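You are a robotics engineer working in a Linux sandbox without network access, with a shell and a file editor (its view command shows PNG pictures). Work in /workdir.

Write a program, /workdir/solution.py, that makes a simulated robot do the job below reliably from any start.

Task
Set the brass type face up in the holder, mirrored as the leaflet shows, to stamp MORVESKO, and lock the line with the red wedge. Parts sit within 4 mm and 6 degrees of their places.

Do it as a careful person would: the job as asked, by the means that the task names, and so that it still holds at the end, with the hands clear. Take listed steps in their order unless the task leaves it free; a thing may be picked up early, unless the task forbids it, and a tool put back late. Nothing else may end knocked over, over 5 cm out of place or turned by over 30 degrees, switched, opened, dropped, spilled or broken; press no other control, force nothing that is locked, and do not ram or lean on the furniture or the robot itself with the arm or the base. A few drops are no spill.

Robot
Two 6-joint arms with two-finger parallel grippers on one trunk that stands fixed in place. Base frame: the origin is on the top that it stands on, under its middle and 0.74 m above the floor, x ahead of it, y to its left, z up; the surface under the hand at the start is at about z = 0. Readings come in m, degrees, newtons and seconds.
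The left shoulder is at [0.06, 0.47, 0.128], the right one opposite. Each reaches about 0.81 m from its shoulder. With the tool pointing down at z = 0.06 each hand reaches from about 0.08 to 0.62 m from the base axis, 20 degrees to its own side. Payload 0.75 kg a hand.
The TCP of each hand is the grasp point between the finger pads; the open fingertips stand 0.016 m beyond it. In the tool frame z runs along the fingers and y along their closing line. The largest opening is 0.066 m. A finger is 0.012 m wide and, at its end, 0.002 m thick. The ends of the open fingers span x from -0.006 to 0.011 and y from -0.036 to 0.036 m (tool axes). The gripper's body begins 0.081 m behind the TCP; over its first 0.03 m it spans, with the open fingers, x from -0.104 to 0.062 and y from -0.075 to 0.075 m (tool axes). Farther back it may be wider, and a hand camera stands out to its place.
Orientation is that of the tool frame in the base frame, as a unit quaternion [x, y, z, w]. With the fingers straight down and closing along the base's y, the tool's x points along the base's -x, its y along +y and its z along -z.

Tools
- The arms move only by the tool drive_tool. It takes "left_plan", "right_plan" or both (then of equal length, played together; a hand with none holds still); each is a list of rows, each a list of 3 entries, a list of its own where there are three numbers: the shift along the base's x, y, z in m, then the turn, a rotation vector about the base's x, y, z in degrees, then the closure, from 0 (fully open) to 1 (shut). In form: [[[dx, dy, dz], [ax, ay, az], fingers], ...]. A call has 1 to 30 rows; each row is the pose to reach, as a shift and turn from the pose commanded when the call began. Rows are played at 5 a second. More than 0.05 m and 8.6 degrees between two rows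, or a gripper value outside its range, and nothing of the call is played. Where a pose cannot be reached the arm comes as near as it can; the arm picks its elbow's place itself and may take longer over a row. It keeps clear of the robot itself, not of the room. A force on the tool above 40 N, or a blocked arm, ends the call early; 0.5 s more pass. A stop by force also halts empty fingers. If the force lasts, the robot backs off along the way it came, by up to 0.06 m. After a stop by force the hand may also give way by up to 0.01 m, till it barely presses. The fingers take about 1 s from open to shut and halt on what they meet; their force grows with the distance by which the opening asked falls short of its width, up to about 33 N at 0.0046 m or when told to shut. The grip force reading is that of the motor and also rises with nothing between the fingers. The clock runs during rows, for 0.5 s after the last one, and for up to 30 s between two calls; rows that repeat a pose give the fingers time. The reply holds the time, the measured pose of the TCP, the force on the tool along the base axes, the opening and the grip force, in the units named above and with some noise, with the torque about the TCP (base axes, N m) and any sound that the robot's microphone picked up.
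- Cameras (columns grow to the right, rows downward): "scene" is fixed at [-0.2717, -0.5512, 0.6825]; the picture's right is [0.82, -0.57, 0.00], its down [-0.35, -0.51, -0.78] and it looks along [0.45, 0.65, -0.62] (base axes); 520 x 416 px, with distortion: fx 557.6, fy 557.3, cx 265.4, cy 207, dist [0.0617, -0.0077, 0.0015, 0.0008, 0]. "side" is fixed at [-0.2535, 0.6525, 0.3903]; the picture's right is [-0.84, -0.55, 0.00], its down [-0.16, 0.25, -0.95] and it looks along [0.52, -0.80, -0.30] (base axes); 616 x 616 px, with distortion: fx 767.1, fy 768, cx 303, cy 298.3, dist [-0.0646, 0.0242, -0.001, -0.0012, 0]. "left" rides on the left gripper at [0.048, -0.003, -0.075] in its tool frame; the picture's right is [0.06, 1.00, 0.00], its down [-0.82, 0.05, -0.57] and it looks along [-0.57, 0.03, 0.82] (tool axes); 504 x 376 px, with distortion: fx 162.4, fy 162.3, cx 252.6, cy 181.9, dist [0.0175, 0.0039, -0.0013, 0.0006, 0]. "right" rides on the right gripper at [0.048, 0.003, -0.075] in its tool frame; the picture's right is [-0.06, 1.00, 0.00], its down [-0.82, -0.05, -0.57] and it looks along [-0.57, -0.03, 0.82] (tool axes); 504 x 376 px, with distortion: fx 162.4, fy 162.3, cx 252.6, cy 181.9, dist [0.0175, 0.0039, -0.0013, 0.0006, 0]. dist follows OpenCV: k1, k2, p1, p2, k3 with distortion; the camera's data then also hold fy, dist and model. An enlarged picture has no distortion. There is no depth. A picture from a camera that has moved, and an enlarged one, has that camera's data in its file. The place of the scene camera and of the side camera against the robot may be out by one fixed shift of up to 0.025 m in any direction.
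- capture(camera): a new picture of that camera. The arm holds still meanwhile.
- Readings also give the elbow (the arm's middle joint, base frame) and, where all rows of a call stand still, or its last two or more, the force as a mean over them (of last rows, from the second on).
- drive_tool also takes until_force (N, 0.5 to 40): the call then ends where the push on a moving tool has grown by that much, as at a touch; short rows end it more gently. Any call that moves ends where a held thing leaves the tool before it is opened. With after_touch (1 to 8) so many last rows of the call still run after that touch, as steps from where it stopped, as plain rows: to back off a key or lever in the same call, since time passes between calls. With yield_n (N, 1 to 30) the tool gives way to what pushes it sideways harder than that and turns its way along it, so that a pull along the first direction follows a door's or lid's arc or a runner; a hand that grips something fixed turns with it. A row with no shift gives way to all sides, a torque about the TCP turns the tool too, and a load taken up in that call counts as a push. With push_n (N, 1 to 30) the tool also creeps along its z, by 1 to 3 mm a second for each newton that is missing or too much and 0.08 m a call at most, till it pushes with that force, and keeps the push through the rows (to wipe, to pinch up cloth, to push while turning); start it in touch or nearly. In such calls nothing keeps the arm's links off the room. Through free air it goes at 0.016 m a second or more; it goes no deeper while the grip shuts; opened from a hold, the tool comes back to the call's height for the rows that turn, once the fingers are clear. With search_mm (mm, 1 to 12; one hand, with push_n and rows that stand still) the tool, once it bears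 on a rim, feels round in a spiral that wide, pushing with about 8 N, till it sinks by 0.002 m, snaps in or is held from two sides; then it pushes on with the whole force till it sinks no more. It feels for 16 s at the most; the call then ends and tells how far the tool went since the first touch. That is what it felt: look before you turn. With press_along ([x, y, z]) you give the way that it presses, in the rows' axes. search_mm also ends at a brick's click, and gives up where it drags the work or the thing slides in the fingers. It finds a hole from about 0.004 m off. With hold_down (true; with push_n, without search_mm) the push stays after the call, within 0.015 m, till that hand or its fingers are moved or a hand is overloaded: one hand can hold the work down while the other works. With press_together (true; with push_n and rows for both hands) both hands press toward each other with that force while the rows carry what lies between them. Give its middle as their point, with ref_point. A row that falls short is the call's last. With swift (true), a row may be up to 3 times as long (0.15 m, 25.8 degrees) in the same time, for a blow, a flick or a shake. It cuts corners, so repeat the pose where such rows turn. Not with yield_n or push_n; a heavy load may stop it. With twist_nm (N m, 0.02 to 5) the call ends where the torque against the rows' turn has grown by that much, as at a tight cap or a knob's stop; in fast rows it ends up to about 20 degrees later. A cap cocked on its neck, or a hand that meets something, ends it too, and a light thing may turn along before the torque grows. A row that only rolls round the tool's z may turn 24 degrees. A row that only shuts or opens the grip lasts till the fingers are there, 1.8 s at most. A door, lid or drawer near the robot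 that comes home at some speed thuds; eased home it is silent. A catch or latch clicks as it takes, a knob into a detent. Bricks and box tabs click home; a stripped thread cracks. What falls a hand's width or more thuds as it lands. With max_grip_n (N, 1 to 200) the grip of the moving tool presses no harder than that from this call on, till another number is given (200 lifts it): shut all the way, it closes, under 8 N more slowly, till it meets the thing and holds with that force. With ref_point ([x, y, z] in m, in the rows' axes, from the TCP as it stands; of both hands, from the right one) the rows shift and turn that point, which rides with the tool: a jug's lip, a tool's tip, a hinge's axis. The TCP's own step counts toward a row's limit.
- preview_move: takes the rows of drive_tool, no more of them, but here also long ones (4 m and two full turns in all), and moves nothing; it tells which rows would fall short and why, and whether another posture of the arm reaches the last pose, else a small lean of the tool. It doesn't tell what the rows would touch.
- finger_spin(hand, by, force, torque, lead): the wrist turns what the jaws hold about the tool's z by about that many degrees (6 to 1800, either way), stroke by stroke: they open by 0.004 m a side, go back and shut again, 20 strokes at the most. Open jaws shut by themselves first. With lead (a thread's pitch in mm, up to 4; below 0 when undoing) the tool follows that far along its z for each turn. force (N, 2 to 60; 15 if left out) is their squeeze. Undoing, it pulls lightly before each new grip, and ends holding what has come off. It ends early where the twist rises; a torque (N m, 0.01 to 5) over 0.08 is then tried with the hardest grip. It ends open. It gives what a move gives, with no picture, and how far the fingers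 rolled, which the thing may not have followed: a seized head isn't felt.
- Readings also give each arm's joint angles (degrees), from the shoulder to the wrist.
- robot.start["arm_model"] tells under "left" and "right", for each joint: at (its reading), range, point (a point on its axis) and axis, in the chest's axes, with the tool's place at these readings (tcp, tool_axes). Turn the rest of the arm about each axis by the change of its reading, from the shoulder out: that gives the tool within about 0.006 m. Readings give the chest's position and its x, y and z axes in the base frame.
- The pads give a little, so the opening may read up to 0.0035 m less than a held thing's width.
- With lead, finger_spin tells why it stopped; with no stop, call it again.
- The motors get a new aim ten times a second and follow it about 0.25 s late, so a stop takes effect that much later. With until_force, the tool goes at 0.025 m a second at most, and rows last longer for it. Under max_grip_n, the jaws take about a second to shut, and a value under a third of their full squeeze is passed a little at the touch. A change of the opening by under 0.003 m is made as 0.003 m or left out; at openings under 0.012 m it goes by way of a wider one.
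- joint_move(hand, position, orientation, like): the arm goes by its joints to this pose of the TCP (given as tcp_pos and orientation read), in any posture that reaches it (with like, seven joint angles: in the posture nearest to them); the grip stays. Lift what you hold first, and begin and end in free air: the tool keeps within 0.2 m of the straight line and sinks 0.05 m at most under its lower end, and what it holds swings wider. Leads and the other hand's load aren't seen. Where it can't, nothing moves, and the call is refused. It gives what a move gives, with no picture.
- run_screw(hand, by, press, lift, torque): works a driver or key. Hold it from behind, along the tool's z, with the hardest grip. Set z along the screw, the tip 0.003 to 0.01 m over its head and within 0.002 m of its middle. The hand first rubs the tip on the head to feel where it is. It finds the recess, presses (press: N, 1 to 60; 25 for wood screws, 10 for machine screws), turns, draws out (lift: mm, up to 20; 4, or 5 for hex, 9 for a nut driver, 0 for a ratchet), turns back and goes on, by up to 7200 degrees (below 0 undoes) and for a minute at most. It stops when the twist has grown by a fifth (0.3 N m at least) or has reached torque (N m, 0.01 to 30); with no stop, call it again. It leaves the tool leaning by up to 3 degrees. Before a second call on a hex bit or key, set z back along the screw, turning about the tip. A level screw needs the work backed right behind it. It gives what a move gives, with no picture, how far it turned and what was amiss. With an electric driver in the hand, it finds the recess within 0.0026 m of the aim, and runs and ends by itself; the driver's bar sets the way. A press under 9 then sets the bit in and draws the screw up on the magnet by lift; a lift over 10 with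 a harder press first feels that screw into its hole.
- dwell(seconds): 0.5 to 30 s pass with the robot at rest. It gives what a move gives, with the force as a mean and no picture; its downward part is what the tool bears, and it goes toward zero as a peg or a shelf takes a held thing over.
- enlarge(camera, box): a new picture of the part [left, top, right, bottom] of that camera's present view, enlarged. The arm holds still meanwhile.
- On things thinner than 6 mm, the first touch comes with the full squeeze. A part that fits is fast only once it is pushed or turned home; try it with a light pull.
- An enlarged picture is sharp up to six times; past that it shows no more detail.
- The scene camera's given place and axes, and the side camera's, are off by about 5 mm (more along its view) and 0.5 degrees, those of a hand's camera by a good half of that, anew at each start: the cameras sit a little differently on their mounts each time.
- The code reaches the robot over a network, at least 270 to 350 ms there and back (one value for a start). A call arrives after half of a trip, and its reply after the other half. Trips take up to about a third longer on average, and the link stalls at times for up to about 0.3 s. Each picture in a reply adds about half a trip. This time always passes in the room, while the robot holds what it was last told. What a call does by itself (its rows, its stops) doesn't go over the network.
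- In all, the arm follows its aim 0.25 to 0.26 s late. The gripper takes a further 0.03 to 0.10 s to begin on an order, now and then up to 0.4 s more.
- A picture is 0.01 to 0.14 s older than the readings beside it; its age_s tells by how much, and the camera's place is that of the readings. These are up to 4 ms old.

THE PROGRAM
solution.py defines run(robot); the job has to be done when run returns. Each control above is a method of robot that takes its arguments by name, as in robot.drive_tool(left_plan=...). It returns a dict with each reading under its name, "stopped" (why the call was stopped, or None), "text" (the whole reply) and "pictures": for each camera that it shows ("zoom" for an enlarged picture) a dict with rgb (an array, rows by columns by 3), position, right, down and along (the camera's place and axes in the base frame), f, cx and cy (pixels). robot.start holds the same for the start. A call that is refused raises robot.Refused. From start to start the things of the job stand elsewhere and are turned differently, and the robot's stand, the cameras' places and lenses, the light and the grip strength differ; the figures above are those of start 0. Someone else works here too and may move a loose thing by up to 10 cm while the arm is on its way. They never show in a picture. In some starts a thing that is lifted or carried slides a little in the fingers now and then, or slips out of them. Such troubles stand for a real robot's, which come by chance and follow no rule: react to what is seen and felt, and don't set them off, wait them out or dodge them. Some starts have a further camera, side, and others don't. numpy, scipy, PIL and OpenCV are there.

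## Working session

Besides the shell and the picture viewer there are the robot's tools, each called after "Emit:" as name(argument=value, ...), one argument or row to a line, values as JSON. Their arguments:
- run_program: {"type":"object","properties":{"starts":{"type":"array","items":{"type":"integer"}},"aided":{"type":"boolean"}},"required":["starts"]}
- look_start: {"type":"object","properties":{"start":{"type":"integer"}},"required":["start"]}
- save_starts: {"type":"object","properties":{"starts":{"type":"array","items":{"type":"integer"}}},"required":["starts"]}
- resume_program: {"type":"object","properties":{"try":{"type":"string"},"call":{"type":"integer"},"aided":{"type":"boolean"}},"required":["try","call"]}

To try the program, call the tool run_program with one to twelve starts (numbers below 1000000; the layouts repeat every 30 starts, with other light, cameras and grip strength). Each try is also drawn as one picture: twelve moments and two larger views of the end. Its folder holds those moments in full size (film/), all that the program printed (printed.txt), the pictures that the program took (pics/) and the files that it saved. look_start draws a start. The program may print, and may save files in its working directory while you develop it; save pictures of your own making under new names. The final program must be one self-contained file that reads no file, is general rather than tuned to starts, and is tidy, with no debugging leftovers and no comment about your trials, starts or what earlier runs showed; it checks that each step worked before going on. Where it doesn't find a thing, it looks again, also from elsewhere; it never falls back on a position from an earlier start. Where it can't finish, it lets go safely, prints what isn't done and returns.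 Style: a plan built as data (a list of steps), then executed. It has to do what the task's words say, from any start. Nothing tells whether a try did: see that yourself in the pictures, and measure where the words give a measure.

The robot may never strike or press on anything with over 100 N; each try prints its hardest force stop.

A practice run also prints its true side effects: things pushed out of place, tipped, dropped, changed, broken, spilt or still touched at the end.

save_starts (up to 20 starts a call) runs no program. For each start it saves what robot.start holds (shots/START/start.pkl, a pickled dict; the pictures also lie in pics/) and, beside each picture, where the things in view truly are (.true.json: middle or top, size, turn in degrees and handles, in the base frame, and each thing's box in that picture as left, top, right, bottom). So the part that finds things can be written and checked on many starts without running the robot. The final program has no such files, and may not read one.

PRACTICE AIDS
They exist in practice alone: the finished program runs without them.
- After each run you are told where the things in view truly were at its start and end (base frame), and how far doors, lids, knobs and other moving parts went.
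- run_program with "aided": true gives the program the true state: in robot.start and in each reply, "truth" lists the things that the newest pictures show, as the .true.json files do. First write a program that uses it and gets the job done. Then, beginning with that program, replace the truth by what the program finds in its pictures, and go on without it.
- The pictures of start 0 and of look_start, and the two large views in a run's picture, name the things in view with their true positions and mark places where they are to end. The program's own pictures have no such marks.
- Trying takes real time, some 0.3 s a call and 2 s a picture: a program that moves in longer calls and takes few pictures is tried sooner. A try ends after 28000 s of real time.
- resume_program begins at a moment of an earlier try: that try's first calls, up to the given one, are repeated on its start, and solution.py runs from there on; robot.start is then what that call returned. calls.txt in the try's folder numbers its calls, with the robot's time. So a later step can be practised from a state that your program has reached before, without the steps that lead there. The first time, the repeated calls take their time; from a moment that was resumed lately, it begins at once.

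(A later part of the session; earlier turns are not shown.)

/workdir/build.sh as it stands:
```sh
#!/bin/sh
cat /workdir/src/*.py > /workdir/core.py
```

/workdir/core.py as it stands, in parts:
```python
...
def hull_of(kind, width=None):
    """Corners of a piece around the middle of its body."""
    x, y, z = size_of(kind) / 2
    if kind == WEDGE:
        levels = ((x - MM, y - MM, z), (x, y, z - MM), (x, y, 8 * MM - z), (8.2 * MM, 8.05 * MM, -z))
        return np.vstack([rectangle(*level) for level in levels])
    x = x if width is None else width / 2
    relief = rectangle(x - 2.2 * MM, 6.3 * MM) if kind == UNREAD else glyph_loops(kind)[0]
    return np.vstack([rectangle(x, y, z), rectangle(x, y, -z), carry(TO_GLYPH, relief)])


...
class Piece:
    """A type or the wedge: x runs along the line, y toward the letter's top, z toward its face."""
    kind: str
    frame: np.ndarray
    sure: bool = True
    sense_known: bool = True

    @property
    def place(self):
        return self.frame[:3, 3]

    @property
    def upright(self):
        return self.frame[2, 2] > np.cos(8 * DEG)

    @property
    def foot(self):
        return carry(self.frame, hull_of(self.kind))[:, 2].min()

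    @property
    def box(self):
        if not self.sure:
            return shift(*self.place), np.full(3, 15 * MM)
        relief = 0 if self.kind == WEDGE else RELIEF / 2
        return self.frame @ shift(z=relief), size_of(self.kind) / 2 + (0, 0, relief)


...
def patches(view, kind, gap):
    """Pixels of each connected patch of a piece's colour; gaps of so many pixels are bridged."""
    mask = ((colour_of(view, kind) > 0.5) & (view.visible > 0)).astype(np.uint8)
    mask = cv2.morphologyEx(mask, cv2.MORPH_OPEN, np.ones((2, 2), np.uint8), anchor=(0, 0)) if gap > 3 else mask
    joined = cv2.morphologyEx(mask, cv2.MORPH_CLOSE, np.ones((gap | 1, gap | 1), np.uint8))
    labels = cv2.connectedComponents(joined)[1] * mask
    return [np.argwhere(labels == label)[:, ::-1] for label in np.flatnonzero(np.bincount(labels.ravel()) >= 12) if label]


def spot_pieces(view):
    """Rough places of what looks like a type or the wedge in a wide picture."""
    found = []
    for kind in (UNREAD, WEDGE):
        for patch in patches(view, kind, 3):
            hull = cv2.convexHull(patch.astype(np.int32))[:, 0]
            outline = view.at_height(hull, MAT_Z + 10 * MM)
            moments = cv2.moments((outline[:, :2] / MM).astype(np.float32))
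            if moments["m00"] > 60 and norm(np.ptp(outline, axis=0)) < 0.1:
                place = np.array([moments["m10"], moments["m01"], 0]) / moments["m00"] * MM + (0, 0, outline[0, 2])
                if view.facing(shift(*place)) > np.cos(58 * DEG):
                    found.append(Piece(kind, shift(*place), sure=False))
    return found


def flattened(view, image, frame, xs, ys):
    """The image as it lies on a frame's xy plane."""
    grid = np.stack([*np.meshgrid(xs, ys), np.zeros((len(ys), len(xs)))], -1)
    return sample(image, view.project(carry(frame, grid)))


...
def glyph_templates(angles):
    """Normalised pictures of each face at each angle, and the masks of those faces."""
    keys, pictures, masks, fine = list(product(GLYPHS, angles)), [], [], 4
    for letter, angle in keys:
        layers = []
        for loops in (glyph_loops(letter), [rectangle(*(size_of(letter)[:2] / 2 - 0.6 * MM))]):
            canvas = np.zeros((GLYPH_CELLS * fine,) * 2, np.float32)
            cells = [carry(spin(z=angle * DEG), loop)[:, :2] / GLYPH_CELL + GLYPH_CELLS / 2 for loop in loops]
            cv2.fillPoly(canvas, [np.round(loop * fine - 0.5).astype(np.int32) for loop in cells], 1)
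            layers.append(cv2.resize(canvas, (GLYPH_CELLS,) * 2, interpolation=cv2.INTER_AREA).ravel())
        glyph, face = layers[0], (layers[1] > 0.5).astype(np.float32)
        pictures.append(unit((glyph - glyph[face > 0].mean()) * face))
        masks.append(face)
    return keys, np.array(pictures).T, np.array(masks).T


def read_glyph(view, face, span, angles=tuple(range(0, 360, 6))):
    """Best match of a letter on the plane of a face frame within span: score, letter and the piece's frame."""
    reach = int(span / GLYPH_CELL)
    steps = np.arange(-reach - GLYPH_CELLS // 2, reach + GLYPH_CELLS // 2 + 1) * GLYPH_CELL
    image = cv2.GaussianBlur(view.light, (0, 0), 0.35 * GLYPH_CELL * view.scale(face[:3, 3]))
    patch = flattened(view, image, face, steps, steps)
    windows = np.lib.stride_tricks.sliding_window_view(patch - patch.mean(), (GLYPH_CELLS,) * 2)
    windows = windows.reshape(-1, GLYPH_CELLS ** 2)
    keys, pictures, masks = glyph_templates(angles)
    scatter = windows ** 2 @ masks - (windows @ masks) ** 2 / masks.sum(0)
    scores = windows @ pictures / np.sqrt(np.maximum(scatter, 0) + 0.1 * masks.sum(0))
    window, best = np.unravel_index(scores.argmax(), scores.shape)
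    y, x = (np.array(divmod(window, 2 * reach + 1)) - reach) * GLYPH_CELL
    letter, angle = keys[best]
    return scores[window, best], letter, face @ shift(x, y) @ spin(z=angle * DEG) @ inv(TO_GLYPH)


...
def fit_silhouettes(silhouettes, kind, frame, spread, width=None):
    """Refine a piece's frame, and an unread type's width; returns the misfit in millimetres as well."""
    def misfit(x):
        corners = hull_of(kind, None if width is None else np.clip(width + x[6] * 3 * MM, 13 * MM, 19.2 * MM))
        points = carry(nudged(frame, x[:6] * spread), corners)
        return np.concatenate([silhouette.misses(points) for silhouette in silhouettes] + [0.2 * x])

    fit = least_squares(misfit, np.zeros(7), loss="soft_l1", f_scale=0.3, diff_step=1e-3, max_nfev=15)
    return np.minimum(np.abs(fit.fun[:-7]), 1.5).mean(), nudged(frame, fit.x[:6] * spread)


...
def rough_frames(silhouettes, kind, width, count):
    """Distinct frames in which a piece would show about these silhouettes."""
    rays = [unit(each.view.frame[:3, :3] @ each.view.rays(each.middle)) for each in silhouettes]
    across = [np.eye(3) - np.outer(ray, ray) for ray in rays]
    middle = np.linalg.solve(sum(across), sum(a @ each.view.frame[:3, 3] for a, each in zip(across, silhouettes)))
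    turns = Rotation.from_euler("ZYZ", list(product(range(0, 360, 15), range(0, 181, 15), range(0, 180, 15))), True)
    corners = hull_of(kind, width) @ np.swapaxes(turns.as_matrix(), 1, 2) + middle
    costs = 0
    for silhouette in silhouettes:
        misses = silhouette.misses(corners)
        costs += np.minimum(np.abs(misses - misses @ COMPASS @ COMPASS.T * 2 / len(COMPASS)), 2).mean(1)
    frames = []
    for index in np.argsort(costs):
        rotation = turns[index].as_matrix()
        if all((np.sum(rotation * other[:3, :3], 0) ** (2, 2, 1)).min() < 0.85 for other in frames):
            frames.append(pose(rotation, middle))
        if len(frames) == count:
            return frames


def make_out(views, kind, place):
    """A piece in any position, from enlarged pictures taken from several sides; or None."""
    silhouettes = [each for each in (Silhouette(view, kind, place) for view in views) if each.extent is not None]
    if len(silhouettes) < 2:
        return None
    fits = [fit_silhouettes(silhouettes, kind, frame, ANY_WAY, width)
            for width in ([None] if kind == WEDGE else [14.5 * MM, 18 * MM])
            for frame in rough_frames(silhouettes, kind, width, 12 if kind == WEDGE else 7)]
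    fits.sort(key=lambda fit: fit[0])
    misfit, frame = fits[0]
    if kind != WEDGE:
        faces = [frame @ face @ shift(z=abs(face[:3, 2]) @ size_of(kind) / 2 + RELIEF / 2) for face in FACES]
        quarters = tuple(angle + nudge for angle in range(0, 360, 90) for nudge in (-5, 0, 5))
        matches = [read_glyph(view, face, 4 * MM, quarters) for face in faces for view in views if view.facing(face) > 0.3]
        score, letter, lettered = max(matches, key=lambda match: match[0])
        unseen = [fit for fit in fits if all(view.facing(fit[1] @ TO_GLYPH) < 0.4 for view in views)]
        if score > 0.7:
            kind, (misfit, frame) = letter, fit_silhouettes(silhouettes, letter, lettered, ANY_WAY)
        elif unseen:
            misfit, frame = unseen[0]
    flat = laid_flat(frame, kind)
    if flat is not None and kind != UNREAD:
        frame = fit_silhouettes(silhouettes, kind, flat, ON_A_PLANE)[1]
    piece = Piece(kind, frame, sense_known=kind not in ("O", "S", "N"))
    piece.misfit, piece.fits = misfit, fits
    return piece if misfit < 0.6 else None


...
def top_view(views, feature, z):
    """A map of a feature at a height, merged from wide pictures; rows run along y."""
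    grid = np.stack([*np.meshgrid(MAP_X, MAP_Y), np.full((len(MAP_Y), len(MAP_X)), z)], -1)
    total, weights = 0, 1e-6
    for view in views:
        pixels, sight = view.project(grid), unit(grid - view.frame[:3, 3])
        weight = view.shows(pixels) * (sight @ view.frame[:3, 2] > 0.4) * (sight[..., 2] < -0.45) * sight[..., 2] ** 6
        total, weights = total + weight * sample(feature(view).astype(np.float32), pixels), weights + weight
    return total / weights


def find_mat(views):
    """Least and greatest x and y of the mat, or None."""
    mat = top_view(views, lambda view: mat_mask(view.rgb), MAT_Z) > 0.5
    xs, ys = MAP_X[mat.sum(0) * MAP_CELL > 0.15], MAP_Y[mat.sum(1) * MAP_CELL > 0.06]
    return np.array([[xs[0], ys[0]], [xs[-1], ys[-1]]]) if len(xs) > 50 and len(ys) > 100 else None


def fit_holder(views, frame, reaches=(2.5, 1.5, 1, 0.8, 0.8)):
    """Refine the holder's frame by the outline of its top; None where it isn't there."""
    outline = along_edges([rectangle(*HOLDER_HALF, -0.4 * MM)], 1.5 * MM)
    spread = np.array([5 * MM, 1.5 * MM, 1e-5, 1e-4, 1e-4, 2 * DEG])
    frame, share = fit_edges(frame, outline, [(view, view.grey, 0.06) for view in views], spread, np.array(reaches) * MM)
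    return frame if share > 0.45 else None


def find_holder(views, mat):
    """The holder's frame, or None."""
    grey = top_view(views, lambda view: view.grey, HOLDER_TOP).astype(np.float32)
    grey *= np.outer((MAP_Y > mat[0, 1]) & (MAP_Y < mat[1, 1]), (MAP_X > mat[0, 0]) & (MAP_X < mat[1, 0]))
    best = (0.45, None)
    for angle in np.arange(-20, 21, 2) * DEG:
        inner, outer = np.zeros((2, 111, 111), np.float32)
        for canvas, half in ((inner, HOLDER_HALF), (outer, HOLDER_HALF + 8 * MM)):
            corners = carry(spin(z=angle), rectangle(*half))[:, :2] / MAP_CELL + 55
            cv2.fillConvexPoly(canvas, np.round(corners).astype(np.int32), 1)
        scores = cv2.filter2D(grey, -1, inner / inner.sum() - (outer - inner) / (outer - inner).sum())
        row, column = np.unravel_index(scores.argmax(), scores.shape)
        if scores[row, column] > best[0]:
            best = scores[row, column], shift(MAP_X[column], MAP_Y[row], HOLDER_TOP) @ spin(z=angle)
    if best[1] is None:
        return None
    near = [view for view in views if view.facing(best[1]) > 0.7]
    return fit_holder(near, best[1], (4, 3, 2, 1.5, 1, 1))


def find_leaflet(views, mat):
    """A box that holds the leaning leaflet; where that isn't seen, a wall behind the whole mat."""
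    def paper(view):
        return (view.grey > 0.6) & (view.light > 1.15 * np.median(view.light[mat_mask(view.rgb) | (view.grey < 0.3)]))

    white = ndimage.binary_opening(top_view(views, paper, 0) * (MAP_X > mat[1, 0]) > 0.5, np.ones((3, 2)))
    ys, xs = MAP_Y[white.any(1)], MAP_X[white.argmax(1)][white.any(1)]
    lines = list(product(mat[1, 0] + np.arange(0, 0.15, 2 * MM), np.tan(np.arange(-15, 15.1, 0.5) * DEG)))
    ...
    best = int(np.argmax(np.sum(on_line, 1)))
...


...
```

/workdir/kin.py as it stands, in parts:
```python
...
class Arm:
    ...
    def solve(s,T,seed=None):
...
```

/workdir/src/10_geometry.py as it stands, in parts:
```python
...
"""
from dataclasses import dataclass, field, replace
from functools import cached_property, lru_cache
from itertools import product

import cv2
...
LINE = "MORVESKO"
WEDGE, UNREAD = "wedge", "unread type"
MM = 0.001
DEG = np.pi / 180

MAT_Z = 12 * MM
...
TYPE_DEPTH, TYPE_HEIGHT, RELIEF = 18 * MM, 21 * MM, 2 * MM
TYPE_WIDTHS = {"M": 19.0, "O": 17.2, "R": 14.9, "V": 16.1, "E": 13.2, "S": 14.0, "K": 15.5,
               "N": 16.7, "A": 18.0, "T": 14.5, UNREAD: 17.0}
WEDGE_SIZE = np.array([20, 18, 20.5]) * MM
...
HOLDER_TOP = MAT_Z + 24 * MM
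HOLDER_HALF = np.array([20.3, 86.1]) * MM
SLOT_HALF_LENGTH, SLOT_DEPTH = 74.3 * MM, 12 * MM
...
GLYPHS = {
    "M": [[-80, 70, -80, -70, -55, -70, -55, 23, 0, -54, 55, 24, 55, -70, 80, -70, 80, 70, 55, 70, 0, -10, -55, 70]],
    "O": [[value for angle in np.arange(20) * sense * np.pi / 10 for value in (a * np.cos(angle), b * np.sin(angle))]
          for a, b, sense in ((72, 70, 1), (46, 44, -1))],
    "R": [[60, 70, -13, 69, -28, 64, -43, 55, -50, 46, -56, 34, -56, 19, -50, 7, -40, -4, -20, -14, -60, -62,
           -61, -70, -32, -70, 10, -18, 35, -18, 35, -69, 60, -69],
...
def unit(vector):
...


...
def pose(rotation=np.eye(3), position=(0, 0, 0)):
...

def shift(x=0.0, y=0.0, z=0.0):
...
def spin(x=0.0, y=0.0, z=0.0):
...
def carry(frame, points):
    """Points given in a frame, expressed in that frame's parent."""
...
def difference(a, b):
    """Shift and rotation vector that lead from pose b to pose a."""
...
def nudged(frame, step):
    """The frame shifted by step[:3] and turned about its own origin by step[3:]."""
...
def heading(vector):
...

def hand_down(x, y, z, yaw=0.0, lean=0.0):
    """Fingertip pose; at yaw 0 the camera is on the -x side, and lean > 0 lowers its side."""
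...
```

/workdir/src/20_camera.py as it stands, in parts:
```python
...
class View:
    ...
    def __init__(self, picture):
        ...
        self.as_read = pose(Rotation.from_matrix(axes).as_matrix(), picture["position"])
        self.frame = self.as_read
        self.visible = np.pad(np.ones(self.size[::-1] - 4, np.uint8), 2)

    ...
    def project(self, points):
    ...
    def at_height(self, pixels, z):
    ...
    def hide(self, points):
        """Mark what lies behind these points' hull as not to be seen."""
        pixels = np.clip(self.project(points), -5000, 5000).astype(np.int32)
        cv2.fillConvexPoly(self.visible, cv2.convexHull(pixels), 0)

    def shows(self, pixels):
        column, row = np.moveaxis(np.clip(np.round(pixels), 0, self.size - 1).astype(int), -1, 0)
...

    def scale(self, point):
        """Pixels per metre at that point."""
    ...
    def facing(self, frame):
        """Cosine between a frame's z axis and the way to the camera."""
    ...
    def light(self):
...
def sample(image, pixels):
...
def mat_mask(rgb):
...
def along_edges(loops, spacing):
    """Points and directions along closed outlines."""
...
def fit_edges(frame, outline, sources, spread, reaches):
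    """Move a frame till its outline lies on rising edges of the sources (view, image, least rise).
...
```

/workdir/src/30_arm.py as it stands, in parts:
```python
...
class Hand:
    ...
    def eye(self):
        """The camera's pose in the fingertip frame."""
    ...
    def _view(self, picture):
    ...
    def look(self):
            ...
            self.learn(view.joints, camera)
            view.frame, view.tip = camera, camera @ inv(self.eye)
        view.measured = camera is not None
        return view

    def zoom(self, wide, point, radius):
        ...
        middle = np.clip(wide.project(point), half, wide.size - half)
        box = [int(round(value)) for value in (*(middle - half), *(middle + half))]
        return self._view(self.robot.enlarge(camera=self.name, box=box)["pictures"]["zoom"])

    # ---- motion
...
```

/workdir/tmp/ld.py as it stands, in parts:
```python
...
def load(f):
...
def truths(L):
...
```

View /workdir/tmp/a.png

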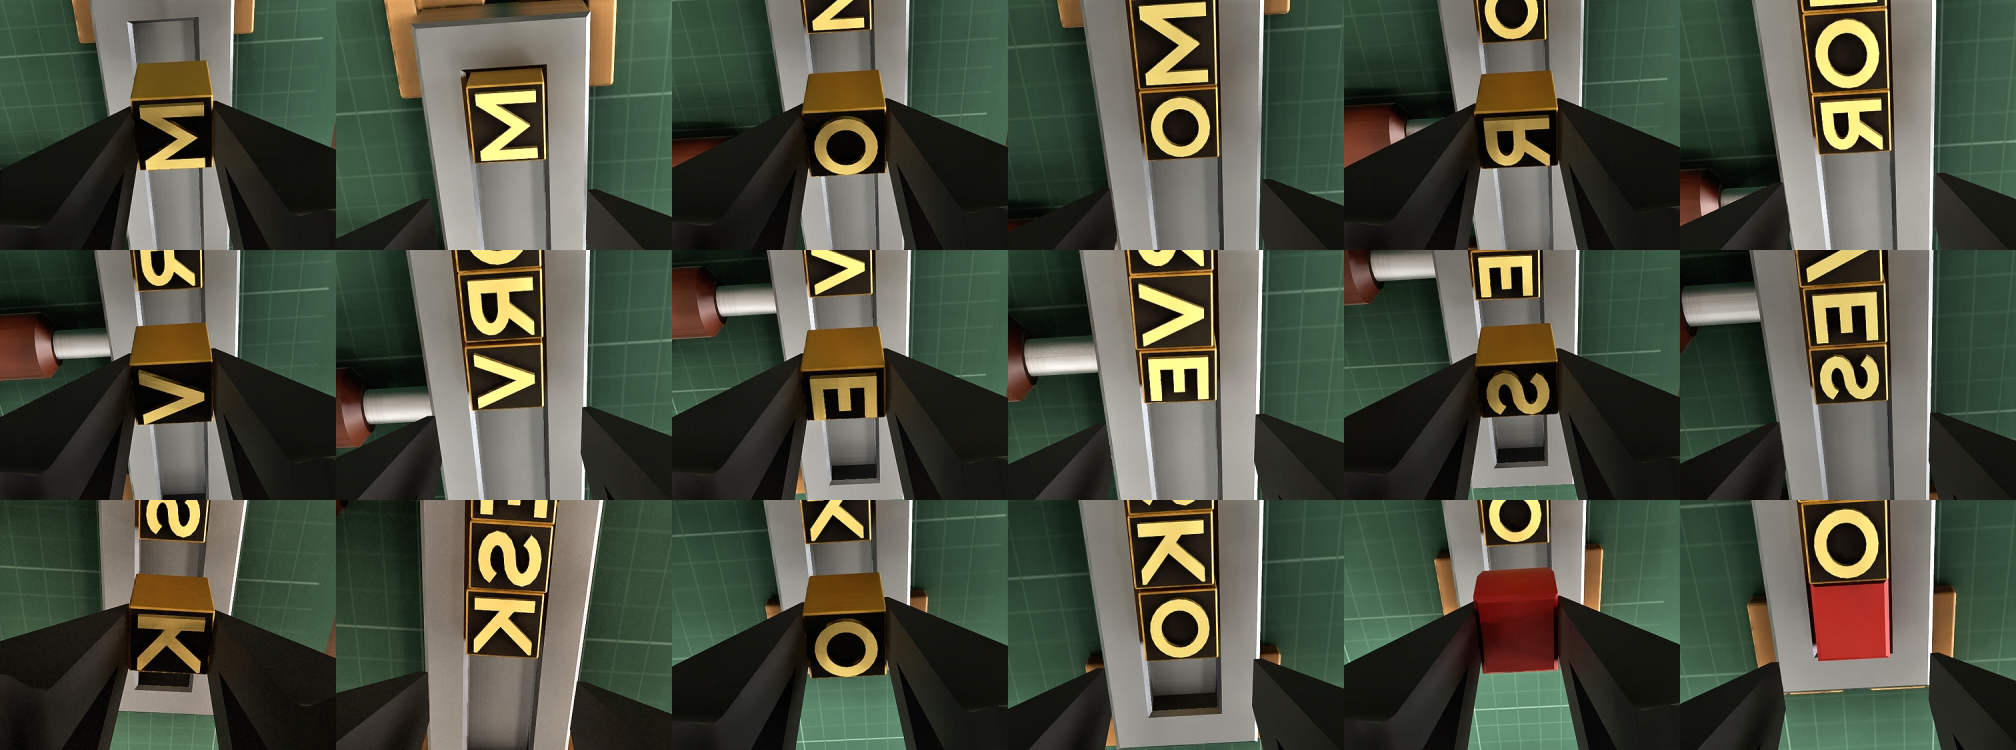

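```bash
cd /workdir; df -h . | tail -1; free -g | head -2; python - <<'E'
import pickle,numpy as np
s=pickle.load(open('shots/0/start.pkl','rb'))
print(np.array(s['arm_model']['left']['range']).T)
print([k for k in s])
E
grep -n "out of reach" -B1 -A1 runs/011_start18/calls.txt | head; python - <<'E'
import pickle
L=pickle.load(open('/workdir/runs/011_start18/log.pkl','rb'))
print(L[-1][2]['text'][:900])
E
```

```text
/dev/vda        252G  2.0G   80G   3% /
               total        used        free      shared  buff/cache   available
Mem:               3           0           3           0           0           3
[[-175. -104.    0.    2. -175. -105. -175.]
 [ 175.   70.    0.  178.  175.  126.  175.]]
['stopped', 'text', 't', 'left_tcp_pos', 'left_orientation', 'left_force', 'left_ft_torque', 'left_gripper_width', 'left_gripper_force', 'left_joint angles', 'left_elbow', 'right_tcp_pos', 'right_orientation', 'right_force', 'right_ft_torque', 'right_gripper_width', 'right_gripper_force', 'right_joint angles', 'right_elbow', 'chest position', 'chest axes', 'pictures', 'arm_model']
t: 57.3
left_tcp_pos: [0.1432, 0.1011, 0.0963]
left_orientation: [1.0, 0.008, -0.012, 0.004]
left_force: [0.4, -1.0, -3.8]
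left_ft_torque: [-0.14, -0.04, 0.01]
left_gripper_width: 0.066
left_gripper_force: 0.0
left_joint angles: [76.6, 8.4, 0.0, 105.2, 1.5, 66.2, -103.2]
left_elbow: [0.084, 0.3698, 0.4158]
left hand out of reach, approached as far as the arm can: row 1 (row 1: the arm would meet the robot's body; short by 0.011 m and 1.0 degrees)
right_tcp_pos: [0.2712, -0.4487, 0.2128]
right_orientation: [-0.246, 0.969, 0.001, -0.005]
right_force: [0.8, -0.2, 0.5]
right_ft_torque: [0.0, 0.01, 0.01]
right_gripper_width: 0.066
right_gripper_force: 0.1
right_joint angles: [5.8, -27.5, 0.0, 119.2, 0.0, 88.8, -22.7]
right_elbow: [-0.0249, -0.479, 0.4221]
left joints allow a turn about the tool's z of: [0.0, -270.0]
chest position: [0.0, 0.0001, 0.128]
chest axes: [[1.0, 0.0, 0.0], [0.0, 1.0,
```

```bash
cd /workdir; ls runs/011_start18/pics | head -20; head -20 runs/011_start18/calls.txt; cat runs/011_start18/pics/*_left.json | head -c 700; ls runs/011_start18/pics | wc -l; du -sh runs/010_start4
```

```text
000_left.json
000_left.png
000_right.json
000_right.png
000_scene.json
000_scene.png
000_side.json
000_side.png
022_left.json
022_left.png
024_left.json
024_left.png
025_zoom.json
025_zoom.png
026_zoom.json
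026_zoom.png
029_left.json
029_left.png
030_zoom.json
030_zoom.png
1 2.1 s joint_move
2 2.3 s preview_move
3 2.7 s preview_move
4 3.0 s preview_move
5 3.2 s preview_move
6 3.5 s preview_move
7 3.8 s preview_move
8 4.1 s preview_move
9 4.4 s preview_move
10 6.5 s joint_move
11 6.8 s preview_move
12 7.1 s preview_move
13 7.4 s preview_move
14 7.7 s preview_move
15 8.0 s preview_move
16 8.3 s preview_move
17 8.6 s preview_move
18 8.9 s preview_move
19 12.7 s drive_tool
20 13.0 s capture
{"position": [0.2856, 0.1152, 0.3276], "right": [-0.0557, 0.9984, 0.015], "down": [0.8226, 0.0373, 0.5675], "along": [0.566, 0.0439, -0.8232], "f": 162.4, "cx": 252.6, "cy": 181.9, "fy": 162.3, "dist": [0.0175, 0.0039, -0.0013, 0.0006, 0], "model": "radial", "age_s": 0.047}{"position": [0.2367, 0.3503, 0.2101], "right": [0.9979, 0.0636, 0.0084], "down": [0.0568, -0.937, 0.3448], "along": [0.0298, -0.3435, -0.9387], "f": 162.4, "cx": 252.6, "cy": 181.9, "fy": 162.3, "dist": [0.0175, 0.0039, -0.0013, 0.0006, 0], "model": "radial", "age_s": 0.028}{"position": [0.2294, 0.2837, 0.1992], "right": [0.9968, 0.0779, -0.0137], "down": [0.0707, -0.8, 0.5958], "along": [0.0355, -0.5949, -0.8031], "f": 156
66M	runs/010_start4
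```

```bash
cd /workdir; python - <<'E'
s=open('src/10_geometry.py').read()
s=s.replace("from dataclasses import dataclass, field, replace\n","from copy import copy\nfrom dataclasses import dataclass, replace\n")
s=s.replace("from itertools import product\n","from itertools import islice, product\n")
s=s.replace("HOLDER_HALF = np.array([20.3, 86.1]) * MM","HOLDER_HALF = np.array([20.75, 86.2]) * MM")
s=s.replace('''WEDGE, UNREAD = "wedge", "unread type"\n''','''WEDGE, UNREAD = "wedge", "unread type"\nSEQUENCE = [*LINE, WEDGE]\nSYMMETRIC = ("O", "S", "N")\n''')
s=s.replace('''def hand_down(''','''def box(frame, low, high):
    """A box between two corners in a frame, as its own frame and half sizes."""
    return frame @ shift(*np.add(low, high) / 2), np.subtract(high, low) / 2


def box_corners(frame, half):
    return carry(frame, np.array(list(product((-1, 1), repeat=3))) * half)


def box_distance(frame, half, points):
    """Distance of points from a box, negative inside it."""
    beyond = np.abs((points - frame[:3, 3]) @ frame[:3, :3]) - half
    return norm(np.maximum(beyond, 0), axis=-1) + np.minimum(beyond.max(-1), 0)


def hand_down(''')
open('src/10_geometry.py','w').write(s)

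s=open('src/20_camera.py').read()
s=s.replace('''    def shows(self, pixels):''','''    def without(self, boxes):
        """The same picture with what lies behind these boxes hidden."""
        view = copy(self)
        view.visible = self.visible.copy()
        for frame, half in boxes:
            corners = box_corners(frame, half + MM)
            if ((corners - self.frame[:3, 3]) @ self.frame[:3, 2]).min() > 0.02:
                view.hide(corners)
        return view

    def shows(self, pixels):''')
s=s.replace('''        pixels = np.clip(self.project(points), -5000, 5000).astype(np.int32)
''','''        pixels = np.clip(self.project(points), -5000, 5000).astype(np.int32)
''')
s=s.replace('''        self.frame = self.as_read
''','''        self.frame, self.measured = self.as_read, False
''')
open('src/20_camera.py','w').write(s)
E
cat > src/40_seeing.py <<'E'
# ---------------------------------------------------------------------------- types and wedge

ON_A_PLANE = np.array([5 * MM, 5 * MM, 1e-5, 1e-4, 1e-4, 0.2])
ANY_WAY = np.array([5 * MM, 5 * MM, 5 * MM, 0.3, 0.3, 0.3])
GLYPH_CELL, GLYPH_CELLS = 0.6 * MM, 43
TO_GLYPH = shift(z=TYPE_HEIGHT / 2 + RELIEF)
COMPASS = np.array([(np.cos(angle), np.sin(angle)) for angle in np.arange(24) * 15 * DEG])
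FACES = [spin(), spin(x=np.pi), spin(x=np.pi / 2), spin(x=-np.pi / 2), spin(y=np.pi / 2), spin(y=-np.pi / 2)]


def rectangle(x, y, z=0.0):
    return np.array([(x, y, z), (-x, y, z), (-x, -y, z), (x, -y, z)])


def glyph_loops(letter):
    return [np.pad(np.reshape(loop, (-1, 2)) * 0.1 * MM, ((0, 0), (0, 1))) for loop in GLYPHS[letter]]


def size_of(kind):
    return WEDGE_SIZE if kind == WEDGE else np.array([TYPE_WIDTHS[kind] * MM, TYPE_DEPTH, TYPE_HEIGHT])


def hull_of(kind, width=None):
    """Corners of a piece around the middle of its body."""
    x, y, z = size_of(kind) / 2
    if kind == WEDGE:
        levels = ((x - MM, y - MM, z), (x, y, z - MM), (x, y, 8 * MM - z), (8.2 * MM, 8.05 * MM, -z))
        return np.vstack([rectangle(*level) for level in levels])
    x = x if width is None else width / 2
    relief = rectangle(x - 2.2 * MM, 6.3 * MM) if kind == UNREAD else glyph_loops(kind)[0]
    return np.vstack([rectangle(x, y, z), rectangle(x, y, -z), carry(TO_GLYPH, relief)])


def resting(kind, frame, floor):
    """The frame raised or lowered till the piece touches a floor."""
    return shift(z=floor - carry(frame, hull_of(kind))[:, 2].min()) @ frame


@dataclass(eq=False)
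class Piece:
    """A type or the wedge: x runs along the line, y toward the letter's top, z toward its face."""
    kind: str
    frame: np.ndarray
    sure: bool = True
    sense_known: bool = False

    @property
    def place(self):
        return self.frame[:3, 3]

    @property
    def upright(self):
        return self.frame[2, 2] > np.cos(8 * DEG)

    @property
    def box(self):
        if not self.sure:
            return shift(*self.place), np.full(3, 13 * MM)
        half = size_of(self.kind) / 2
        return box(self.frame, -half, half + (0, 0, 0 if self.kind == WEDGE else RELIEF))


def patches(view, kind, gap):
    """Pixels of each connected patch of a piece's colour; gaps of so many pixels are bridged."""
    mask = (((view.red if kind == WEDGE else view.brass) > 0.5) & (view.visible > 0)).astype(np.uint8)
    if gap > 3:
        mask = cv2.morphologyEx(mask, cv2.MORPH_OPEN, np.ones((3, 3), np.uint8))
    joined = cv2.morphologyEx(mask, cv2.MORPH_CLOSE, np.ones((gap | 1, gap | 1), np.uint8))
    labels = cv2.connectedComponents(joined)[1] * mask
    return [np.argwhere(labels == label)[:, ::-1] for label in 1 + np.flatnonzero(np.bincount(labels.ravel())[1:] >= 12)]


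def spot_pieces(view):
    """Rough places of what looks like a type or the wedge in a wide picture."""
    found = []
    for kind in (UNREAD, WEDGE):
        for patch in patches(view, kind, 3):
            outline = view.at_height(cv2.convexHull(patch.astype(np.int32))[:, 0], MAT_Z + 10 * MM)
            moments = cv2.moments((outline[:, :2] / MM).astype(np.float32))
            if moments["m00"] > 90 and norm(np.ptp(outline, axis=0)) < 0.1:
                frame = shift(moments["m10"] / moments["m00"] * MM, moments["m01"] / moments["m00"] * MM, outline[0, 2])
                if view.facing(frame) > np.cos(55 * DEG):
                    found.append(Piece(kind, frame, sure=False))
    return found


def flattened(view, image, frame, xs, ys):
    """The image as it lies on a frame's xy plane."""
    grid = np.stack([*np.meshgrid(xs, ys), np.zeros((len(ys), len(xs)))], -1)
    return sample(image, view.project(carry(frame, grid)))


@lru_cache
def glyph_templates(angles):
    """Normalised pictures of each face at each angle, and the masks of those faces."""
    keys, pictures, masks, fine = list(product(GLYPHS, angles)), [], [], 4
    for letter, angle in keys:
        layers = []
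        for loops in (glyph_loops(letter), [rectangle(*(size_of(letter)[:2] / 2 - 0.6 * MM))]):
            canvas = np.zeros((GLYPH_CELLS * fine,) * 2, np.float32)
            cells = [carry(spin(z=angle * DEG), loop)[:, :2] / GLYPH_CELL + GLYPH_CELLS / 2 for loop in loops]
            cv2.fillPoly(canvas, [np.round(loop * fine - 0.5).astype(np.int32) for loop in cells], 1)
            layers.append(cv2.resize(canvas, (GLYPH_CELLS,) * 2, interpolation=cv2.INTER_AREA).ravel())
        glyph, face = layers[0], (layers[1] > 0.5).astype(np.float32)
        pictures.append(unit((glyph - glyph[face > 0].mean()) * face))
        masks.append(face)
    return keys, np.array(pictures).T, np.array(masks).T


def read_glyph(view, face, span, angles=tuple(range(0, 360, 6))):
    """Best match of a letter on the plane of a face frame within span: score, letter and the piece's frame."""
    reach = int(span / GLYPH_CELL)
    steps = np.arange(-reach - GLYPH_CELLS // 2, reach + GLYPH_CELLS // 2 + 1) * GLYPH_CELL
    image = cv2.GaussianBlur(view.light, (0, 0), 0.35 * GLYPH_CELL * view.scale(face[:3, 3]))
    patch = flattened(view, image, face, steps, steps)
    windows = np.lib.stride_tricks.sliding_window_view(patch - patch.mean(), (GLYPH_CELLS,) * 2)
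    windows = windows.reshape(-1, GLYPH_CELLS ** 2)
    keys, pictures, masks = glyph_templates(angles)
    scatter = windows ** 2 @ masks - (windows @ masks) ** 2 / masks.sum(0)
    scores = windows @ pictures / np.sqrt(np.maximum(scatter, 0) + 0.1 * masks.sum(0))
    window, best = np.unravel_index(scores.argmax(), scores.shape)
    y, x = (np.array(divmod(window, 2 * reach + 1)) - reach) * GLYPH_CELL
    letter, angle = keys[best]
    return scores[window, best], letter, face @ shift(x, y) @ spin(z=angle * DEG) @ inv(TO_GLYPH)


def fit_glyph(view, letter, frame, spread):
    """Refine a type's frame by the edges of its letter; returns the share of edges that fit as well."""
    face, share = fit_edges(frame @ TO_GLYPH, along_edges(glyph_loops(letter), 0.8 * MM), [(view, view.light, 0.15)],
                            spread, np.array([1.2, 0.8, 0.7, 0.7, 0.7]) * MM)
    return face @ inv(TO_GLYPH), share


def read_upright(view, middles):
    """The standing type whose middle is near one of these places, or None."""
    matches = [read_glyph(view, shift(*middle) @ TO_GLYPH, 10 * MM) for middle in middles]
    score, letter, frame = max(matches, key=lambda match: match[0])
    frame, share = fit_glyph(view, letter, frame, ON_A_PLANE)
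    level = fit_glyph(view, letter, frame, ANY_WAY)[0][2, 2] > np.cos(13 * DEG)
    return Piece(letter, frame) if score > 0.75 and share > 0.7 and level else None


def settle_sense(piece, view):
    """Tell the ends of a standing symmetric letter apart by the label on the side below its foot."""
    xs, ys = np.arange(-4.5, 4.6, 0.25) * MM, np.arange(0, 8.6, 0.25) * MM
    for frame in (piece.frame, piece.frame @ spin(z=np.pi)):
        side = frame @ shift(y=-TYPE_DEPTH / 2) @ spin(x=np.pi / 2)
        shown = view.facing(side) > 0.3 and flattened(view, view.visible, side, xs, ys).all()
        if shown and np.median(flattened(view, view.brass, side, xs, ys)) > 0.7:
            patch = flattened(view, view.light, side, xs, ys)
            ink = cv2.morphologyEx(patch, cv2.MORPH_BLACKHAT, np.ones((9, 9), np.uint8)) / np.median(patch)
            piece.frame = frame @ spin(z=0 if np.percentile(ink, 92) > 0.12 else np.pi)
            piece.sense_known = True


class Silhouette:
    """How far a piece's patch of colour reaches in each direction of a picture; a sunk piece's foot is hidden."""

    def __init__(self, view, kind, place, sunk):
        self.view, self.scale = view, view.scale(place)
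        middle = view.project(place)
        near = [patch for patch in patches(view, kind, int(2.5 * MM * self.scale))
                if len(patch) > (6 * MM * self.scale) ** 2 and norm(patch - middle, axis=1).min() < 12 * MM * self.scale]
        self.found = bool(near)
        if near:
            patch = min(near, key=lambda patch: norm(patch.mean(0) - middle))
            self.extent = (patch @ COMPASS.T).max(0) + 0.5
            self.middle = 2 * (self.extent @ COMPASS) / len(COMPASS)
            self.cut = ~view.shows(patch[(patch @ COMPASS.T).argmax(0)] + 3 * COMPASS)
            self.cut |= sunk & (COMPASS @ unit(view.project(place - (0, 0, MM)) - middle) > 0.1)

    def misses(self, points, trust=1.0):
        """By how many millimetres the points' hull exceeds the patch; a plain offset counts by trust."""
        excess = ((self.view.project(points) @ COMPASS.T).max(-2) - self.extent) / self.scale / MM
        offset = excess[..., ~self.cut] @ np.linalg.pinv(COMPASS[~self.cut], 0.2).T @ COMPASS.T
        excess = excess - (1 - trust) * offset
        return np.where(self.cut, np.minimum(excess, 0), excess)


def fit_silhouettes(silhouettes, kind, frame, spread, width=None):
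    """Refine a piece's frame, and an unread type's width; returns the misfit in millimetres as well."""
    def misfit(x):
        corners = hull_of(kind, None if width is None else np.clip(width + x[6] * 3 * MM, 13 * MM, 19.2 * MM))
        points = carry(nudged(frame, x[:6] * spread), corners)
        return np.concatenate([each.misses(points, 0.4 if each.view.measured else 0.12) for each in silhouettes] + [0.2 * x])

    fit = least_squares(misfit, np.zeros(7), loss="soft_l1", f_scale=0.3, diff_step=1e-3, max_nfev=15)
    return np.minimum(np.abs(fit.fun[:-7]), 1.5).mean(), nudged(frame, fit.x[:6] * spread)


def rough_frames(silhouettes, kind, width, count):
    """Distinct frames in which a piece would show about these silhouettes."""
    rays = [unit(each.view.frame[:3, :3] @ each.view.rays(each.middle)) for each in silhouettes]
    across = [np.eye(3) - np.outer(ray, ray) for ray in rays]
    middle = np.linalg.solve(sum(across), sum(a @ each.view.frame[:3, 3] for a, each in zip(across, silhouettes)))
    turns = Rotation.from_euler("ZYZ", list(product(range(0, 360, 15), range(0, 181, 15), range(0, 180, 15))), True)
    corners = hull_of(kind, width) @ np.swapaxes(turns.as_matrix(), 1, 2) + middle
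    costs = sum(np.minimum(np.abs(each.misses(corners, 0)), 2).mean(1) for each in silhouettes)
    frames = []
    for rotation in turns[np.argsort(costs)].as_matrix():
        if all((np.sum(rotation * other[:3, :3], 0) ** (2, 2, 1)).min() < 0.85 for other in frames):
            frames.append(pose(rotation, middle))
        if len(frames) == count:
            return frames


def laid_flat(kind, frame, floors):
    """The frame resting squarely on one of these floors, if it nearly does; else None."""
    axis = frame[:3, np.argmax(np.abs(frame[2, :3]))]
    axis = axis * np.sign(axis[2])
    level = nudged(frame, np.append(np.zeros(3), np.cross(axis, (0, 0, 1))))
    flat = min((resting(kind, level, floor) for floor in floors), key=lambda flat: abs(flat[2, 3] - frame[2, 3]))
    return flat if axis[2] > np.cos(8 * DEG) and abs(flat[2, 3] - frame[2, 3]) < 4 * MM else None


def make_out(silhouettes, kind):
    """A piece in any position, from enlarged pictures taken from several sides; or None."""
    views = [each.view for each in silhouettes]
    fits = [fit_silhouettes(silhouettes, kind, frame, ANY_WAY, width)
            for width in ([None] if kind == WEDGE else [14.5 * MM, 18 * MM])
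            for frame in rough_frames(silhouettes, kind, width, 12 if kind == WEDGE else 7)]
    fits.sort(key=lambda fit: fit[0])
    misfit, frame = fits[0]
    if kind != WEDGE:
        faces = [frame @ face @ shift(z=abs(face[:3, 2]) @ size_of(kind) / 2 + RELIEF / 2) for face in FACES]
        quarters = tuple(angle + nudge for angle in range(0, 360, 90) for nudge in (-5, 0, 5))
        matches = [read_glyph(view, face, 4 * MM, quarters) for face in faces for view in views if view.facing(face) > 0.3]
        score, letter, lettered = max(matches, key=lambda match: match[0])
        unseen = [fit for fit in fits if all(view.facing(fit[1] @ TO_GLYPH) < 0.4 for view in views)]
        if score > 0.7:
            kind, (misfit, frame) = letter, fit_silhouettes(silhouettes, letter, lettered, ANY_WAY)
        elif unseen:
            misfit, frame = unseen[0]
    flat = laid_flat(kind, frame, (0, MAT_Z, HOLDER_TOP - SLOT_DEPTH, HOLDER_TOP))
    if flat is not None and kind != UNREAD:
        frame = fit_silhouettes(silhouettes, kind, flat, ON_A_PLANE)[1]
    return Piece(kind, frame) if misfit < 0.6 else None


def refind(view, piece, sunk=False):
    """The frame of a known piece that has at most shifted a little on its floor; or None."""
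    if piece.kind in GLYPHS and piece.upright:
        score, letter, frame = read_glyph(view, piece.frame @ TO_GLYPH, 7 * MM, tuple(range(-24, 25, 4)))
        frame, share = fit_glyph(view, letter, frame, ON_A_PLANE)
        return frame if letter == piece.kind and score > 0.68 and share > 0.55 else None
    silhouette = Silhouette(view, piece.kind, piece.place, sunk)
    if not silhouette.found:
        return None
    width = size_of(UNREAD)[0] if piece.kind == UNREAD else None
    misfit, frame = fit_silhouettes([silhouette], piece.kind, piece.frame, ON_A_PLANE, width)
    return frame if misfit < 0.7 else None


# ---------------------------------------------------------------------------- mat, holder and leaflet

MAP_CELL = 2 * MM
MAP_X, MAP_Y = np.arange(0.03, 0.62, MAP_CELL), np.arange(-0.55, 0.55, MAP_CELL)


def top_view(views, feature, z):
    """A map of a feature at a height, merged from wide pictures; rows run along y."""
    grid = np.stack([*np.meshgrid(MAP_X, MAP_Y), np.full((len(MAP_Y), len(MAP_X)), z)], -1)
    total, weights = 0, 1e-6
    for view in views:
        pixels, sight = view.project(grid), unit(grid - view.frame[:3, 3])
        weight = view.shows(pixels) * (sight @ view.frame[:3, 2] > 0.4) * (sight[..., 2] < -0.45) * sight[..., 2] ** 6
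        total, weights = total + weight * sample(feature(view).astype(np.float32), pixels), weights + weight
    return total / weights


def find_mat(views):
    """Least and greatest x and y of the mat, or None."""
    mat = top_view(views, lambda view: mat_mask(view.rgb), MAT_Z) > 0.5
    xs, ys = MAP_X[mat.sum(0) * MAP_CELL > 0.15], MAP_Y[mat.sum(1) * MAP_CELL > 0.06]
    return np.array([[xs[0], ys[0]], [xs[-1], ys[-1]]]) if len(xs) > 50 and len(ys) > 100 else None


def fit_holder(views, frame, reaches=(2.5, 1.5, 1, 1, 1)):
    """Refine the holder's frame by the outline of its top; None where it isn't there."""
    outline = along_edges([rectangle(*HOLDER_HALF)], MM)
    spread = np.array([5 * MM, 0.15 * MM, 1e-5, 1e-4, 1e-4, 0.3 * DEG])
    frame, share = fit_edges(frame, outline, [(view, view.pale, 0.15) for view in views], spread, np.array(reaches) * MM)
    return frame if share > 0.45 else None


def find_holder(views, mat):
    """The holder's frame, or None."""
    grey = top_view(views, lambda view: view.grey, HOLDER_TOP).astype(np.float32)
    grey *= np.outer((MAP_Y > mat[0, 1]) & (MAP_Y < mat[1, 1]), (MAP_X > mat[0, 0]) & (MAP_X < mat[1, 0]))
    best, frame = 0.45, None
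    for angle in np.arange(-20, 21, 2) * DEG:
        inner, outer = np.zeros((2, 111, 111), np.float32)
        for canvas, half in ((inner, HOLDER_HALF), (outer, HOLDER_HALF + 8 * MM)):
            corners = carry(spin(z=angle), rectangle(*half))[:, :2] / MAP_CELL + 55
            cv2.fillConvexPoly(canvas, np.round(corners).astype(np.int32), 1)
        scores = cv2.filter2D(grey, -1, inner / inner.sum() - (outer - inner) / (outer - inner).sum())
        row, column = np.unravel_index(scores.argmax(), scores.shape)
        if scores[row, column] > best:
            best, frame = scores[row, column], shift(MAP_X[column], MAP_Y[row], HOLDER_TOP) @ spin(z=angle)
    for reaches in ((5, 4, 3), (3, 2), (2, 1.5), (1.5, 1.2)):
        if frame is not None:
            frame = fit_holder([view for view in views if view.facing(frame) > 0.7], frame, reaches)
    return frame


def find_leaflet(views, mat):
    """A box that holds the leaning leaflet; where that isn't seen, a wall behind the whole mat."""
    def paper(view):
        return (view.grey > 0.6) & (view.light > 1.15 * np.median(view.light[mat_mask(view.rgb) | (view.grey < 0.3)]))

    white = ndimage.binary_opening(top_view(views, paper, 0) * (MAP_X > mat[1, 0]) > 0.5, np.ones((3, 2)))
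    ys, xs = MAP_Y[white.any(1)], MAP_X[white.argmax(1)][white.any(1)]
    lines = list(product(mat[1, 0] + np.arange(0, 0.15, 2 * MM), np.tan(np.arange(-15, 15.1, 0.5) * DEG)))
    on_line = [np.abs(xs - x - slope * ys) < 3 * MM for x, slope in lines]
    best = int(np.argmax(np.sum(on_line, 1)))
    (x, slope), ys = lines[best], ys[on_line[best]]
    if len(ys) * MAP_CELL < 0.1:
        x, slope, ys = mat[1, 0] + 15 * MM, 0, mat[:, 1]
    middle, half_width = (ys.min() + ys.max()) / 2, max(np.ptp(ys) / 2, 0.42 - np.ptp(ys) / 2) + 10 * MM
    foot = shift(x + slope * middle - 2 * MM, middle) @ spin(z=-np.arctan(slope)) @ spin(y=26 * DEG)
    return box(foot, (0, -half_width, -0.03), (0.1, half_width, 0.31))


E
python - <<'E'
s=open('/workdir/src/30_arm.py').read()
s=s.replace('''        return self._view(self.robot.enlarge(camera=self.name, box=box)["pictures"]["zoom"])
''','''        view = self._view(self.robot.enlarge(camera=self.name, box=part)["pictures"]["zoom"])
        view.measured = wide.measured
        return view
''').replace("        box = [int(round(value))","        part = [int(round(value))")
s=s.replace('''            view.frame, view.tip = camera, camera @ inv(self.eye)
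        view.measured = camera is not None
''','''            view.frame, view.tip, view.measured = camera, camera @ inv(self.eye), True
''')
open('/workdir/src/30_arm.py','w').write(s)
E
./build.sh; cd tmp; cat > h5.py <<'E'
from ld import *
import time
ims=[]
for f in ['011_start1','011_start12','011_start18']:
    L,V=load(f); G={}
    for i,v in enumerate(V):
        if v.tag[0]=='around': v.measured=V[i-1].extra[0]; G.setdefault(tuple(v.tag[1]['centre']),[]).append(v)
    for c,vs in G.items():
        t=vs[0].tag[1]; kind=WEDGE if 'wedge' in t['name'] else UNREAD; t0=time.time()
        p=make_out([Silhouette(v,kind,np.array(c)+0.003,False) for v in vs],kind)
        print(f,t['name'],t['centre'],t['yaw'],t['tilt'],round(time.time()-t0,1))
        if p is None: print('  none'); continue
        print('  ',p.kind,p.place/MM,'yaw',heading(p.frame[:3,0])/DEG,'z',p.frame[:3,2])
        for v in vs:
            fr=refind(v,p); print('     refind',None if fr is None else difference(fr,p.frame)/[MM,MM,MM,DEG,DEG,DEG], read_upright(v,[v.at_height(v.project(p.place),z) for z in (0.0105,0.0225)]))
    S=[v for v in V if v.tag[0]=='survey']; T=truths(L); b={t['name']:t for t in T}['foil type board']['centre']
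    H=find_holder(S,find_mat(S)); print('holder',difference(H,shift(b[0]-0.0548,b[1],HOLDER_TOP))/[MM,MM,MM,DEG,DEG,DEG])
    for v in V:
        if v.tag[0]=='piece' and v.tag[1]['name']!='locking wedge':
            t=v.tag[1]; c=np.array(t['centre']); p=read_upright(v,[v.at_height(v.project(c),0.0225)])
            if p is None: print('   None',t['tilt']); continue
            settle_sense(p,v)
            print('  ',p.kind,(p.place-c)/MM,round((heading(p.frame[:3,0])/DEG-t['yaw']+180)%360-180,1),'slant',round(np.arccos(v.facing(p.frame))/DEG),p.sense_known)
L,V=load('010_start4'); F=shift(0.276-0.0548,-0.028,HOLDER_TOP); end=-0.028-0.0743
for i,v in enumerate(V):
    if v.tag.startswith('set') and not v.wide:
        k=v.tag[-1]; k=WEDGE if k=='w' else k; w=size_of(k)[0]; P=Piece(k,shift(F[0,3],end+w/2,0.024+size_of(k)[2]/2)@spin(z=-np.pi/2)); end+=w
        v.measured=True; fr=refind(v,P,True); H=fit_holder([V[i-1],v],F)
        print(k,None if fr is None else (difference(fr,P.frame)/[MM,MM,MM,DEG,DEG,DEG])[[0,1,5]],None if H is None else (difference(H,F)/[MM,MM,MM,DEG,DEG,DEG])[[0,1,5]])
E
python h5.py
```

```text
011_start1 brass type [0.082, 0.105, 0.009] 103.0 90 0.4
   unread type [ 82.82 105.71   9.11] yaw -77.5530936584194 z [-0.98 -0.22 -0.  ]
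     refind [-0.38 -0.38 -0.    0.    0.   -0.59] None
     refind [-0.15  0.23  0.   -0.   -0.    0.09] None
     refind [0.22 0.04 0.   0.   0.   0.42] None
011_start1 locking wedge [0.144, -0.216, 0.022] -39.0 0 0.3
   wedge [ 144.4  -215.67   22.25] yaw -39.04089972870909 z [ 0. -0.  1.]
     refind [-0.64 -0.06 -0.    0.    0.    0.1 ] None
     refind [ 0.29  0.05 -0.   -0.    0.    0.03] None
     refind [-0.04  0.1  -0.    0.    0.    0.3 ] None
holder [ 1.03  0.02 -0.04  0.01  0.03 -0.05]
   O [ 0.69  0.02 -1.5 ] -178.3 slant 3 False
   A [ 0.69 -0.31 -1.5 ] -0.1 slant 20 False
   None 90
   N [ 0.38 -0.29 -1.5 ] -0.1 slant 21 True
   K [ 0.95 -0.55 -1.5 ] -0.3 slant 27 True
   S [ 0.13  0.65 -1.5 ] 0.4 slant 4 False
   R [-0.07  0.39 -1.5 ] -0.6 slant 18 False
   O [-0.2   0.68 -1.5 ] 179.7 slant 14 False
   T [-0.32  0.61 -1.5 ] 0.2 slant 22 True
011_start12 locking wedge [0.372, -0.311, 0.022] -47.0 0 0.3
   wedge [ 372.12 -310.41   22.25] yaw -47.43231543977049 z [0. 0. 1.]
     refind [ 0.08 -0.92 -0.   -0.   -0.    0.41] None
     refind [-0.23  0.05  0.   -0.    0.    0.01] None
     refind [-0.06  0.56 -0.    0.    0.    0.17] None
holder [ 0.12 -0.4  -0.1  -0.01  0.   -0.01]
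   O [ 0.66  0.04 -1.5 ] 178.6 slant 4 False
   K [ 0.87 -0.08 -1.5 ] 0.3 slant 30 False
   N [ 0.56 -0.05 -1.5 ] 179.8 slant 6 False
   V [ 0.26  0.37 -1.5 ] 0.5 slant 28 True
   R [ 0.1   0.43 -1.5 ] 0.3 slant 29 False
   E [ 0.27  0.65 -1.5 ] 0.2 slant 40 False
   S [-0.14  0.35 -1.5 ] 0.3 slant 9 False
   O [ 0.02  0.52 -1.5 ] -1.5 slant 23 False
   T [-0.16  0.45 -1.5 ] 0.3 slant 6 False
011_start18 brass type [0.19, 0.146, 0.016] -142.0 28 0.4
   M [190.88 146.98  14.7 ] yaw -142.37538334318361 z [-0.48  0.03  0.88]
     refind [-0.66 -0.51 -0.   -0.   -0.   -0.31] None
     refind [-0.22  3.18 -0.    0.    0.    0.82] None
     refind [ 2.37  6.42  0.   -0.   -0.   -1.7 ] None
011_start18 brass type [0.18, 0.203, 0.009] -100.0 90 0.3
   unread type [182.64 208.72   8.82] yaw -47.75689020684659 z [-0.99 -0.12  0.02]
     refind [-0.47 -0.41 -0.    0.    0.   -0.85] None
     refind [ 0.39  0.22 -0.   -0.    0.   -0.44] None
     refind [-0.18 -0.24  0.    0.    0.    0.64] None
holder [-0.64  1.92  0.05 -0.02 -0.   -0.09]
   E [ 1.01 -0.53 -1.5 ] -0.1 slant 30 True
   A [ 1.08 -0.28 -1.5 ] 0.1 slant 30 True
   None 28
   K [ 0.92 -0.2  -1.5 ] -0.1 slant 46 False
M [-0.69  0.23 -0.12] [-0.25  0.48 -0.05]
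O [-0.7   0.2   1.93] [-0.36 -0.41  0.02]
R [-0.72  0.16 -0.09] [-0.49  0.57  0.06]
V [-0.46  1.19 -0.17] [-0.37  0.79 -0.03]
E [-0.61  0.68 -1.25] [-0.38 -0.96  0.01]
S [-0.66  0.29 -0.44] [-0.38 -0.89  0.04]
K [-0.09 -0.07  0.07] [-0.39 -1.05  0.03]
O [-0.83  1.01  1.47] [-0.39 -1.15  0.02]
wedge [-0.9  -0.45  1.27] [-0.46 -0.97  0.1 ]
```

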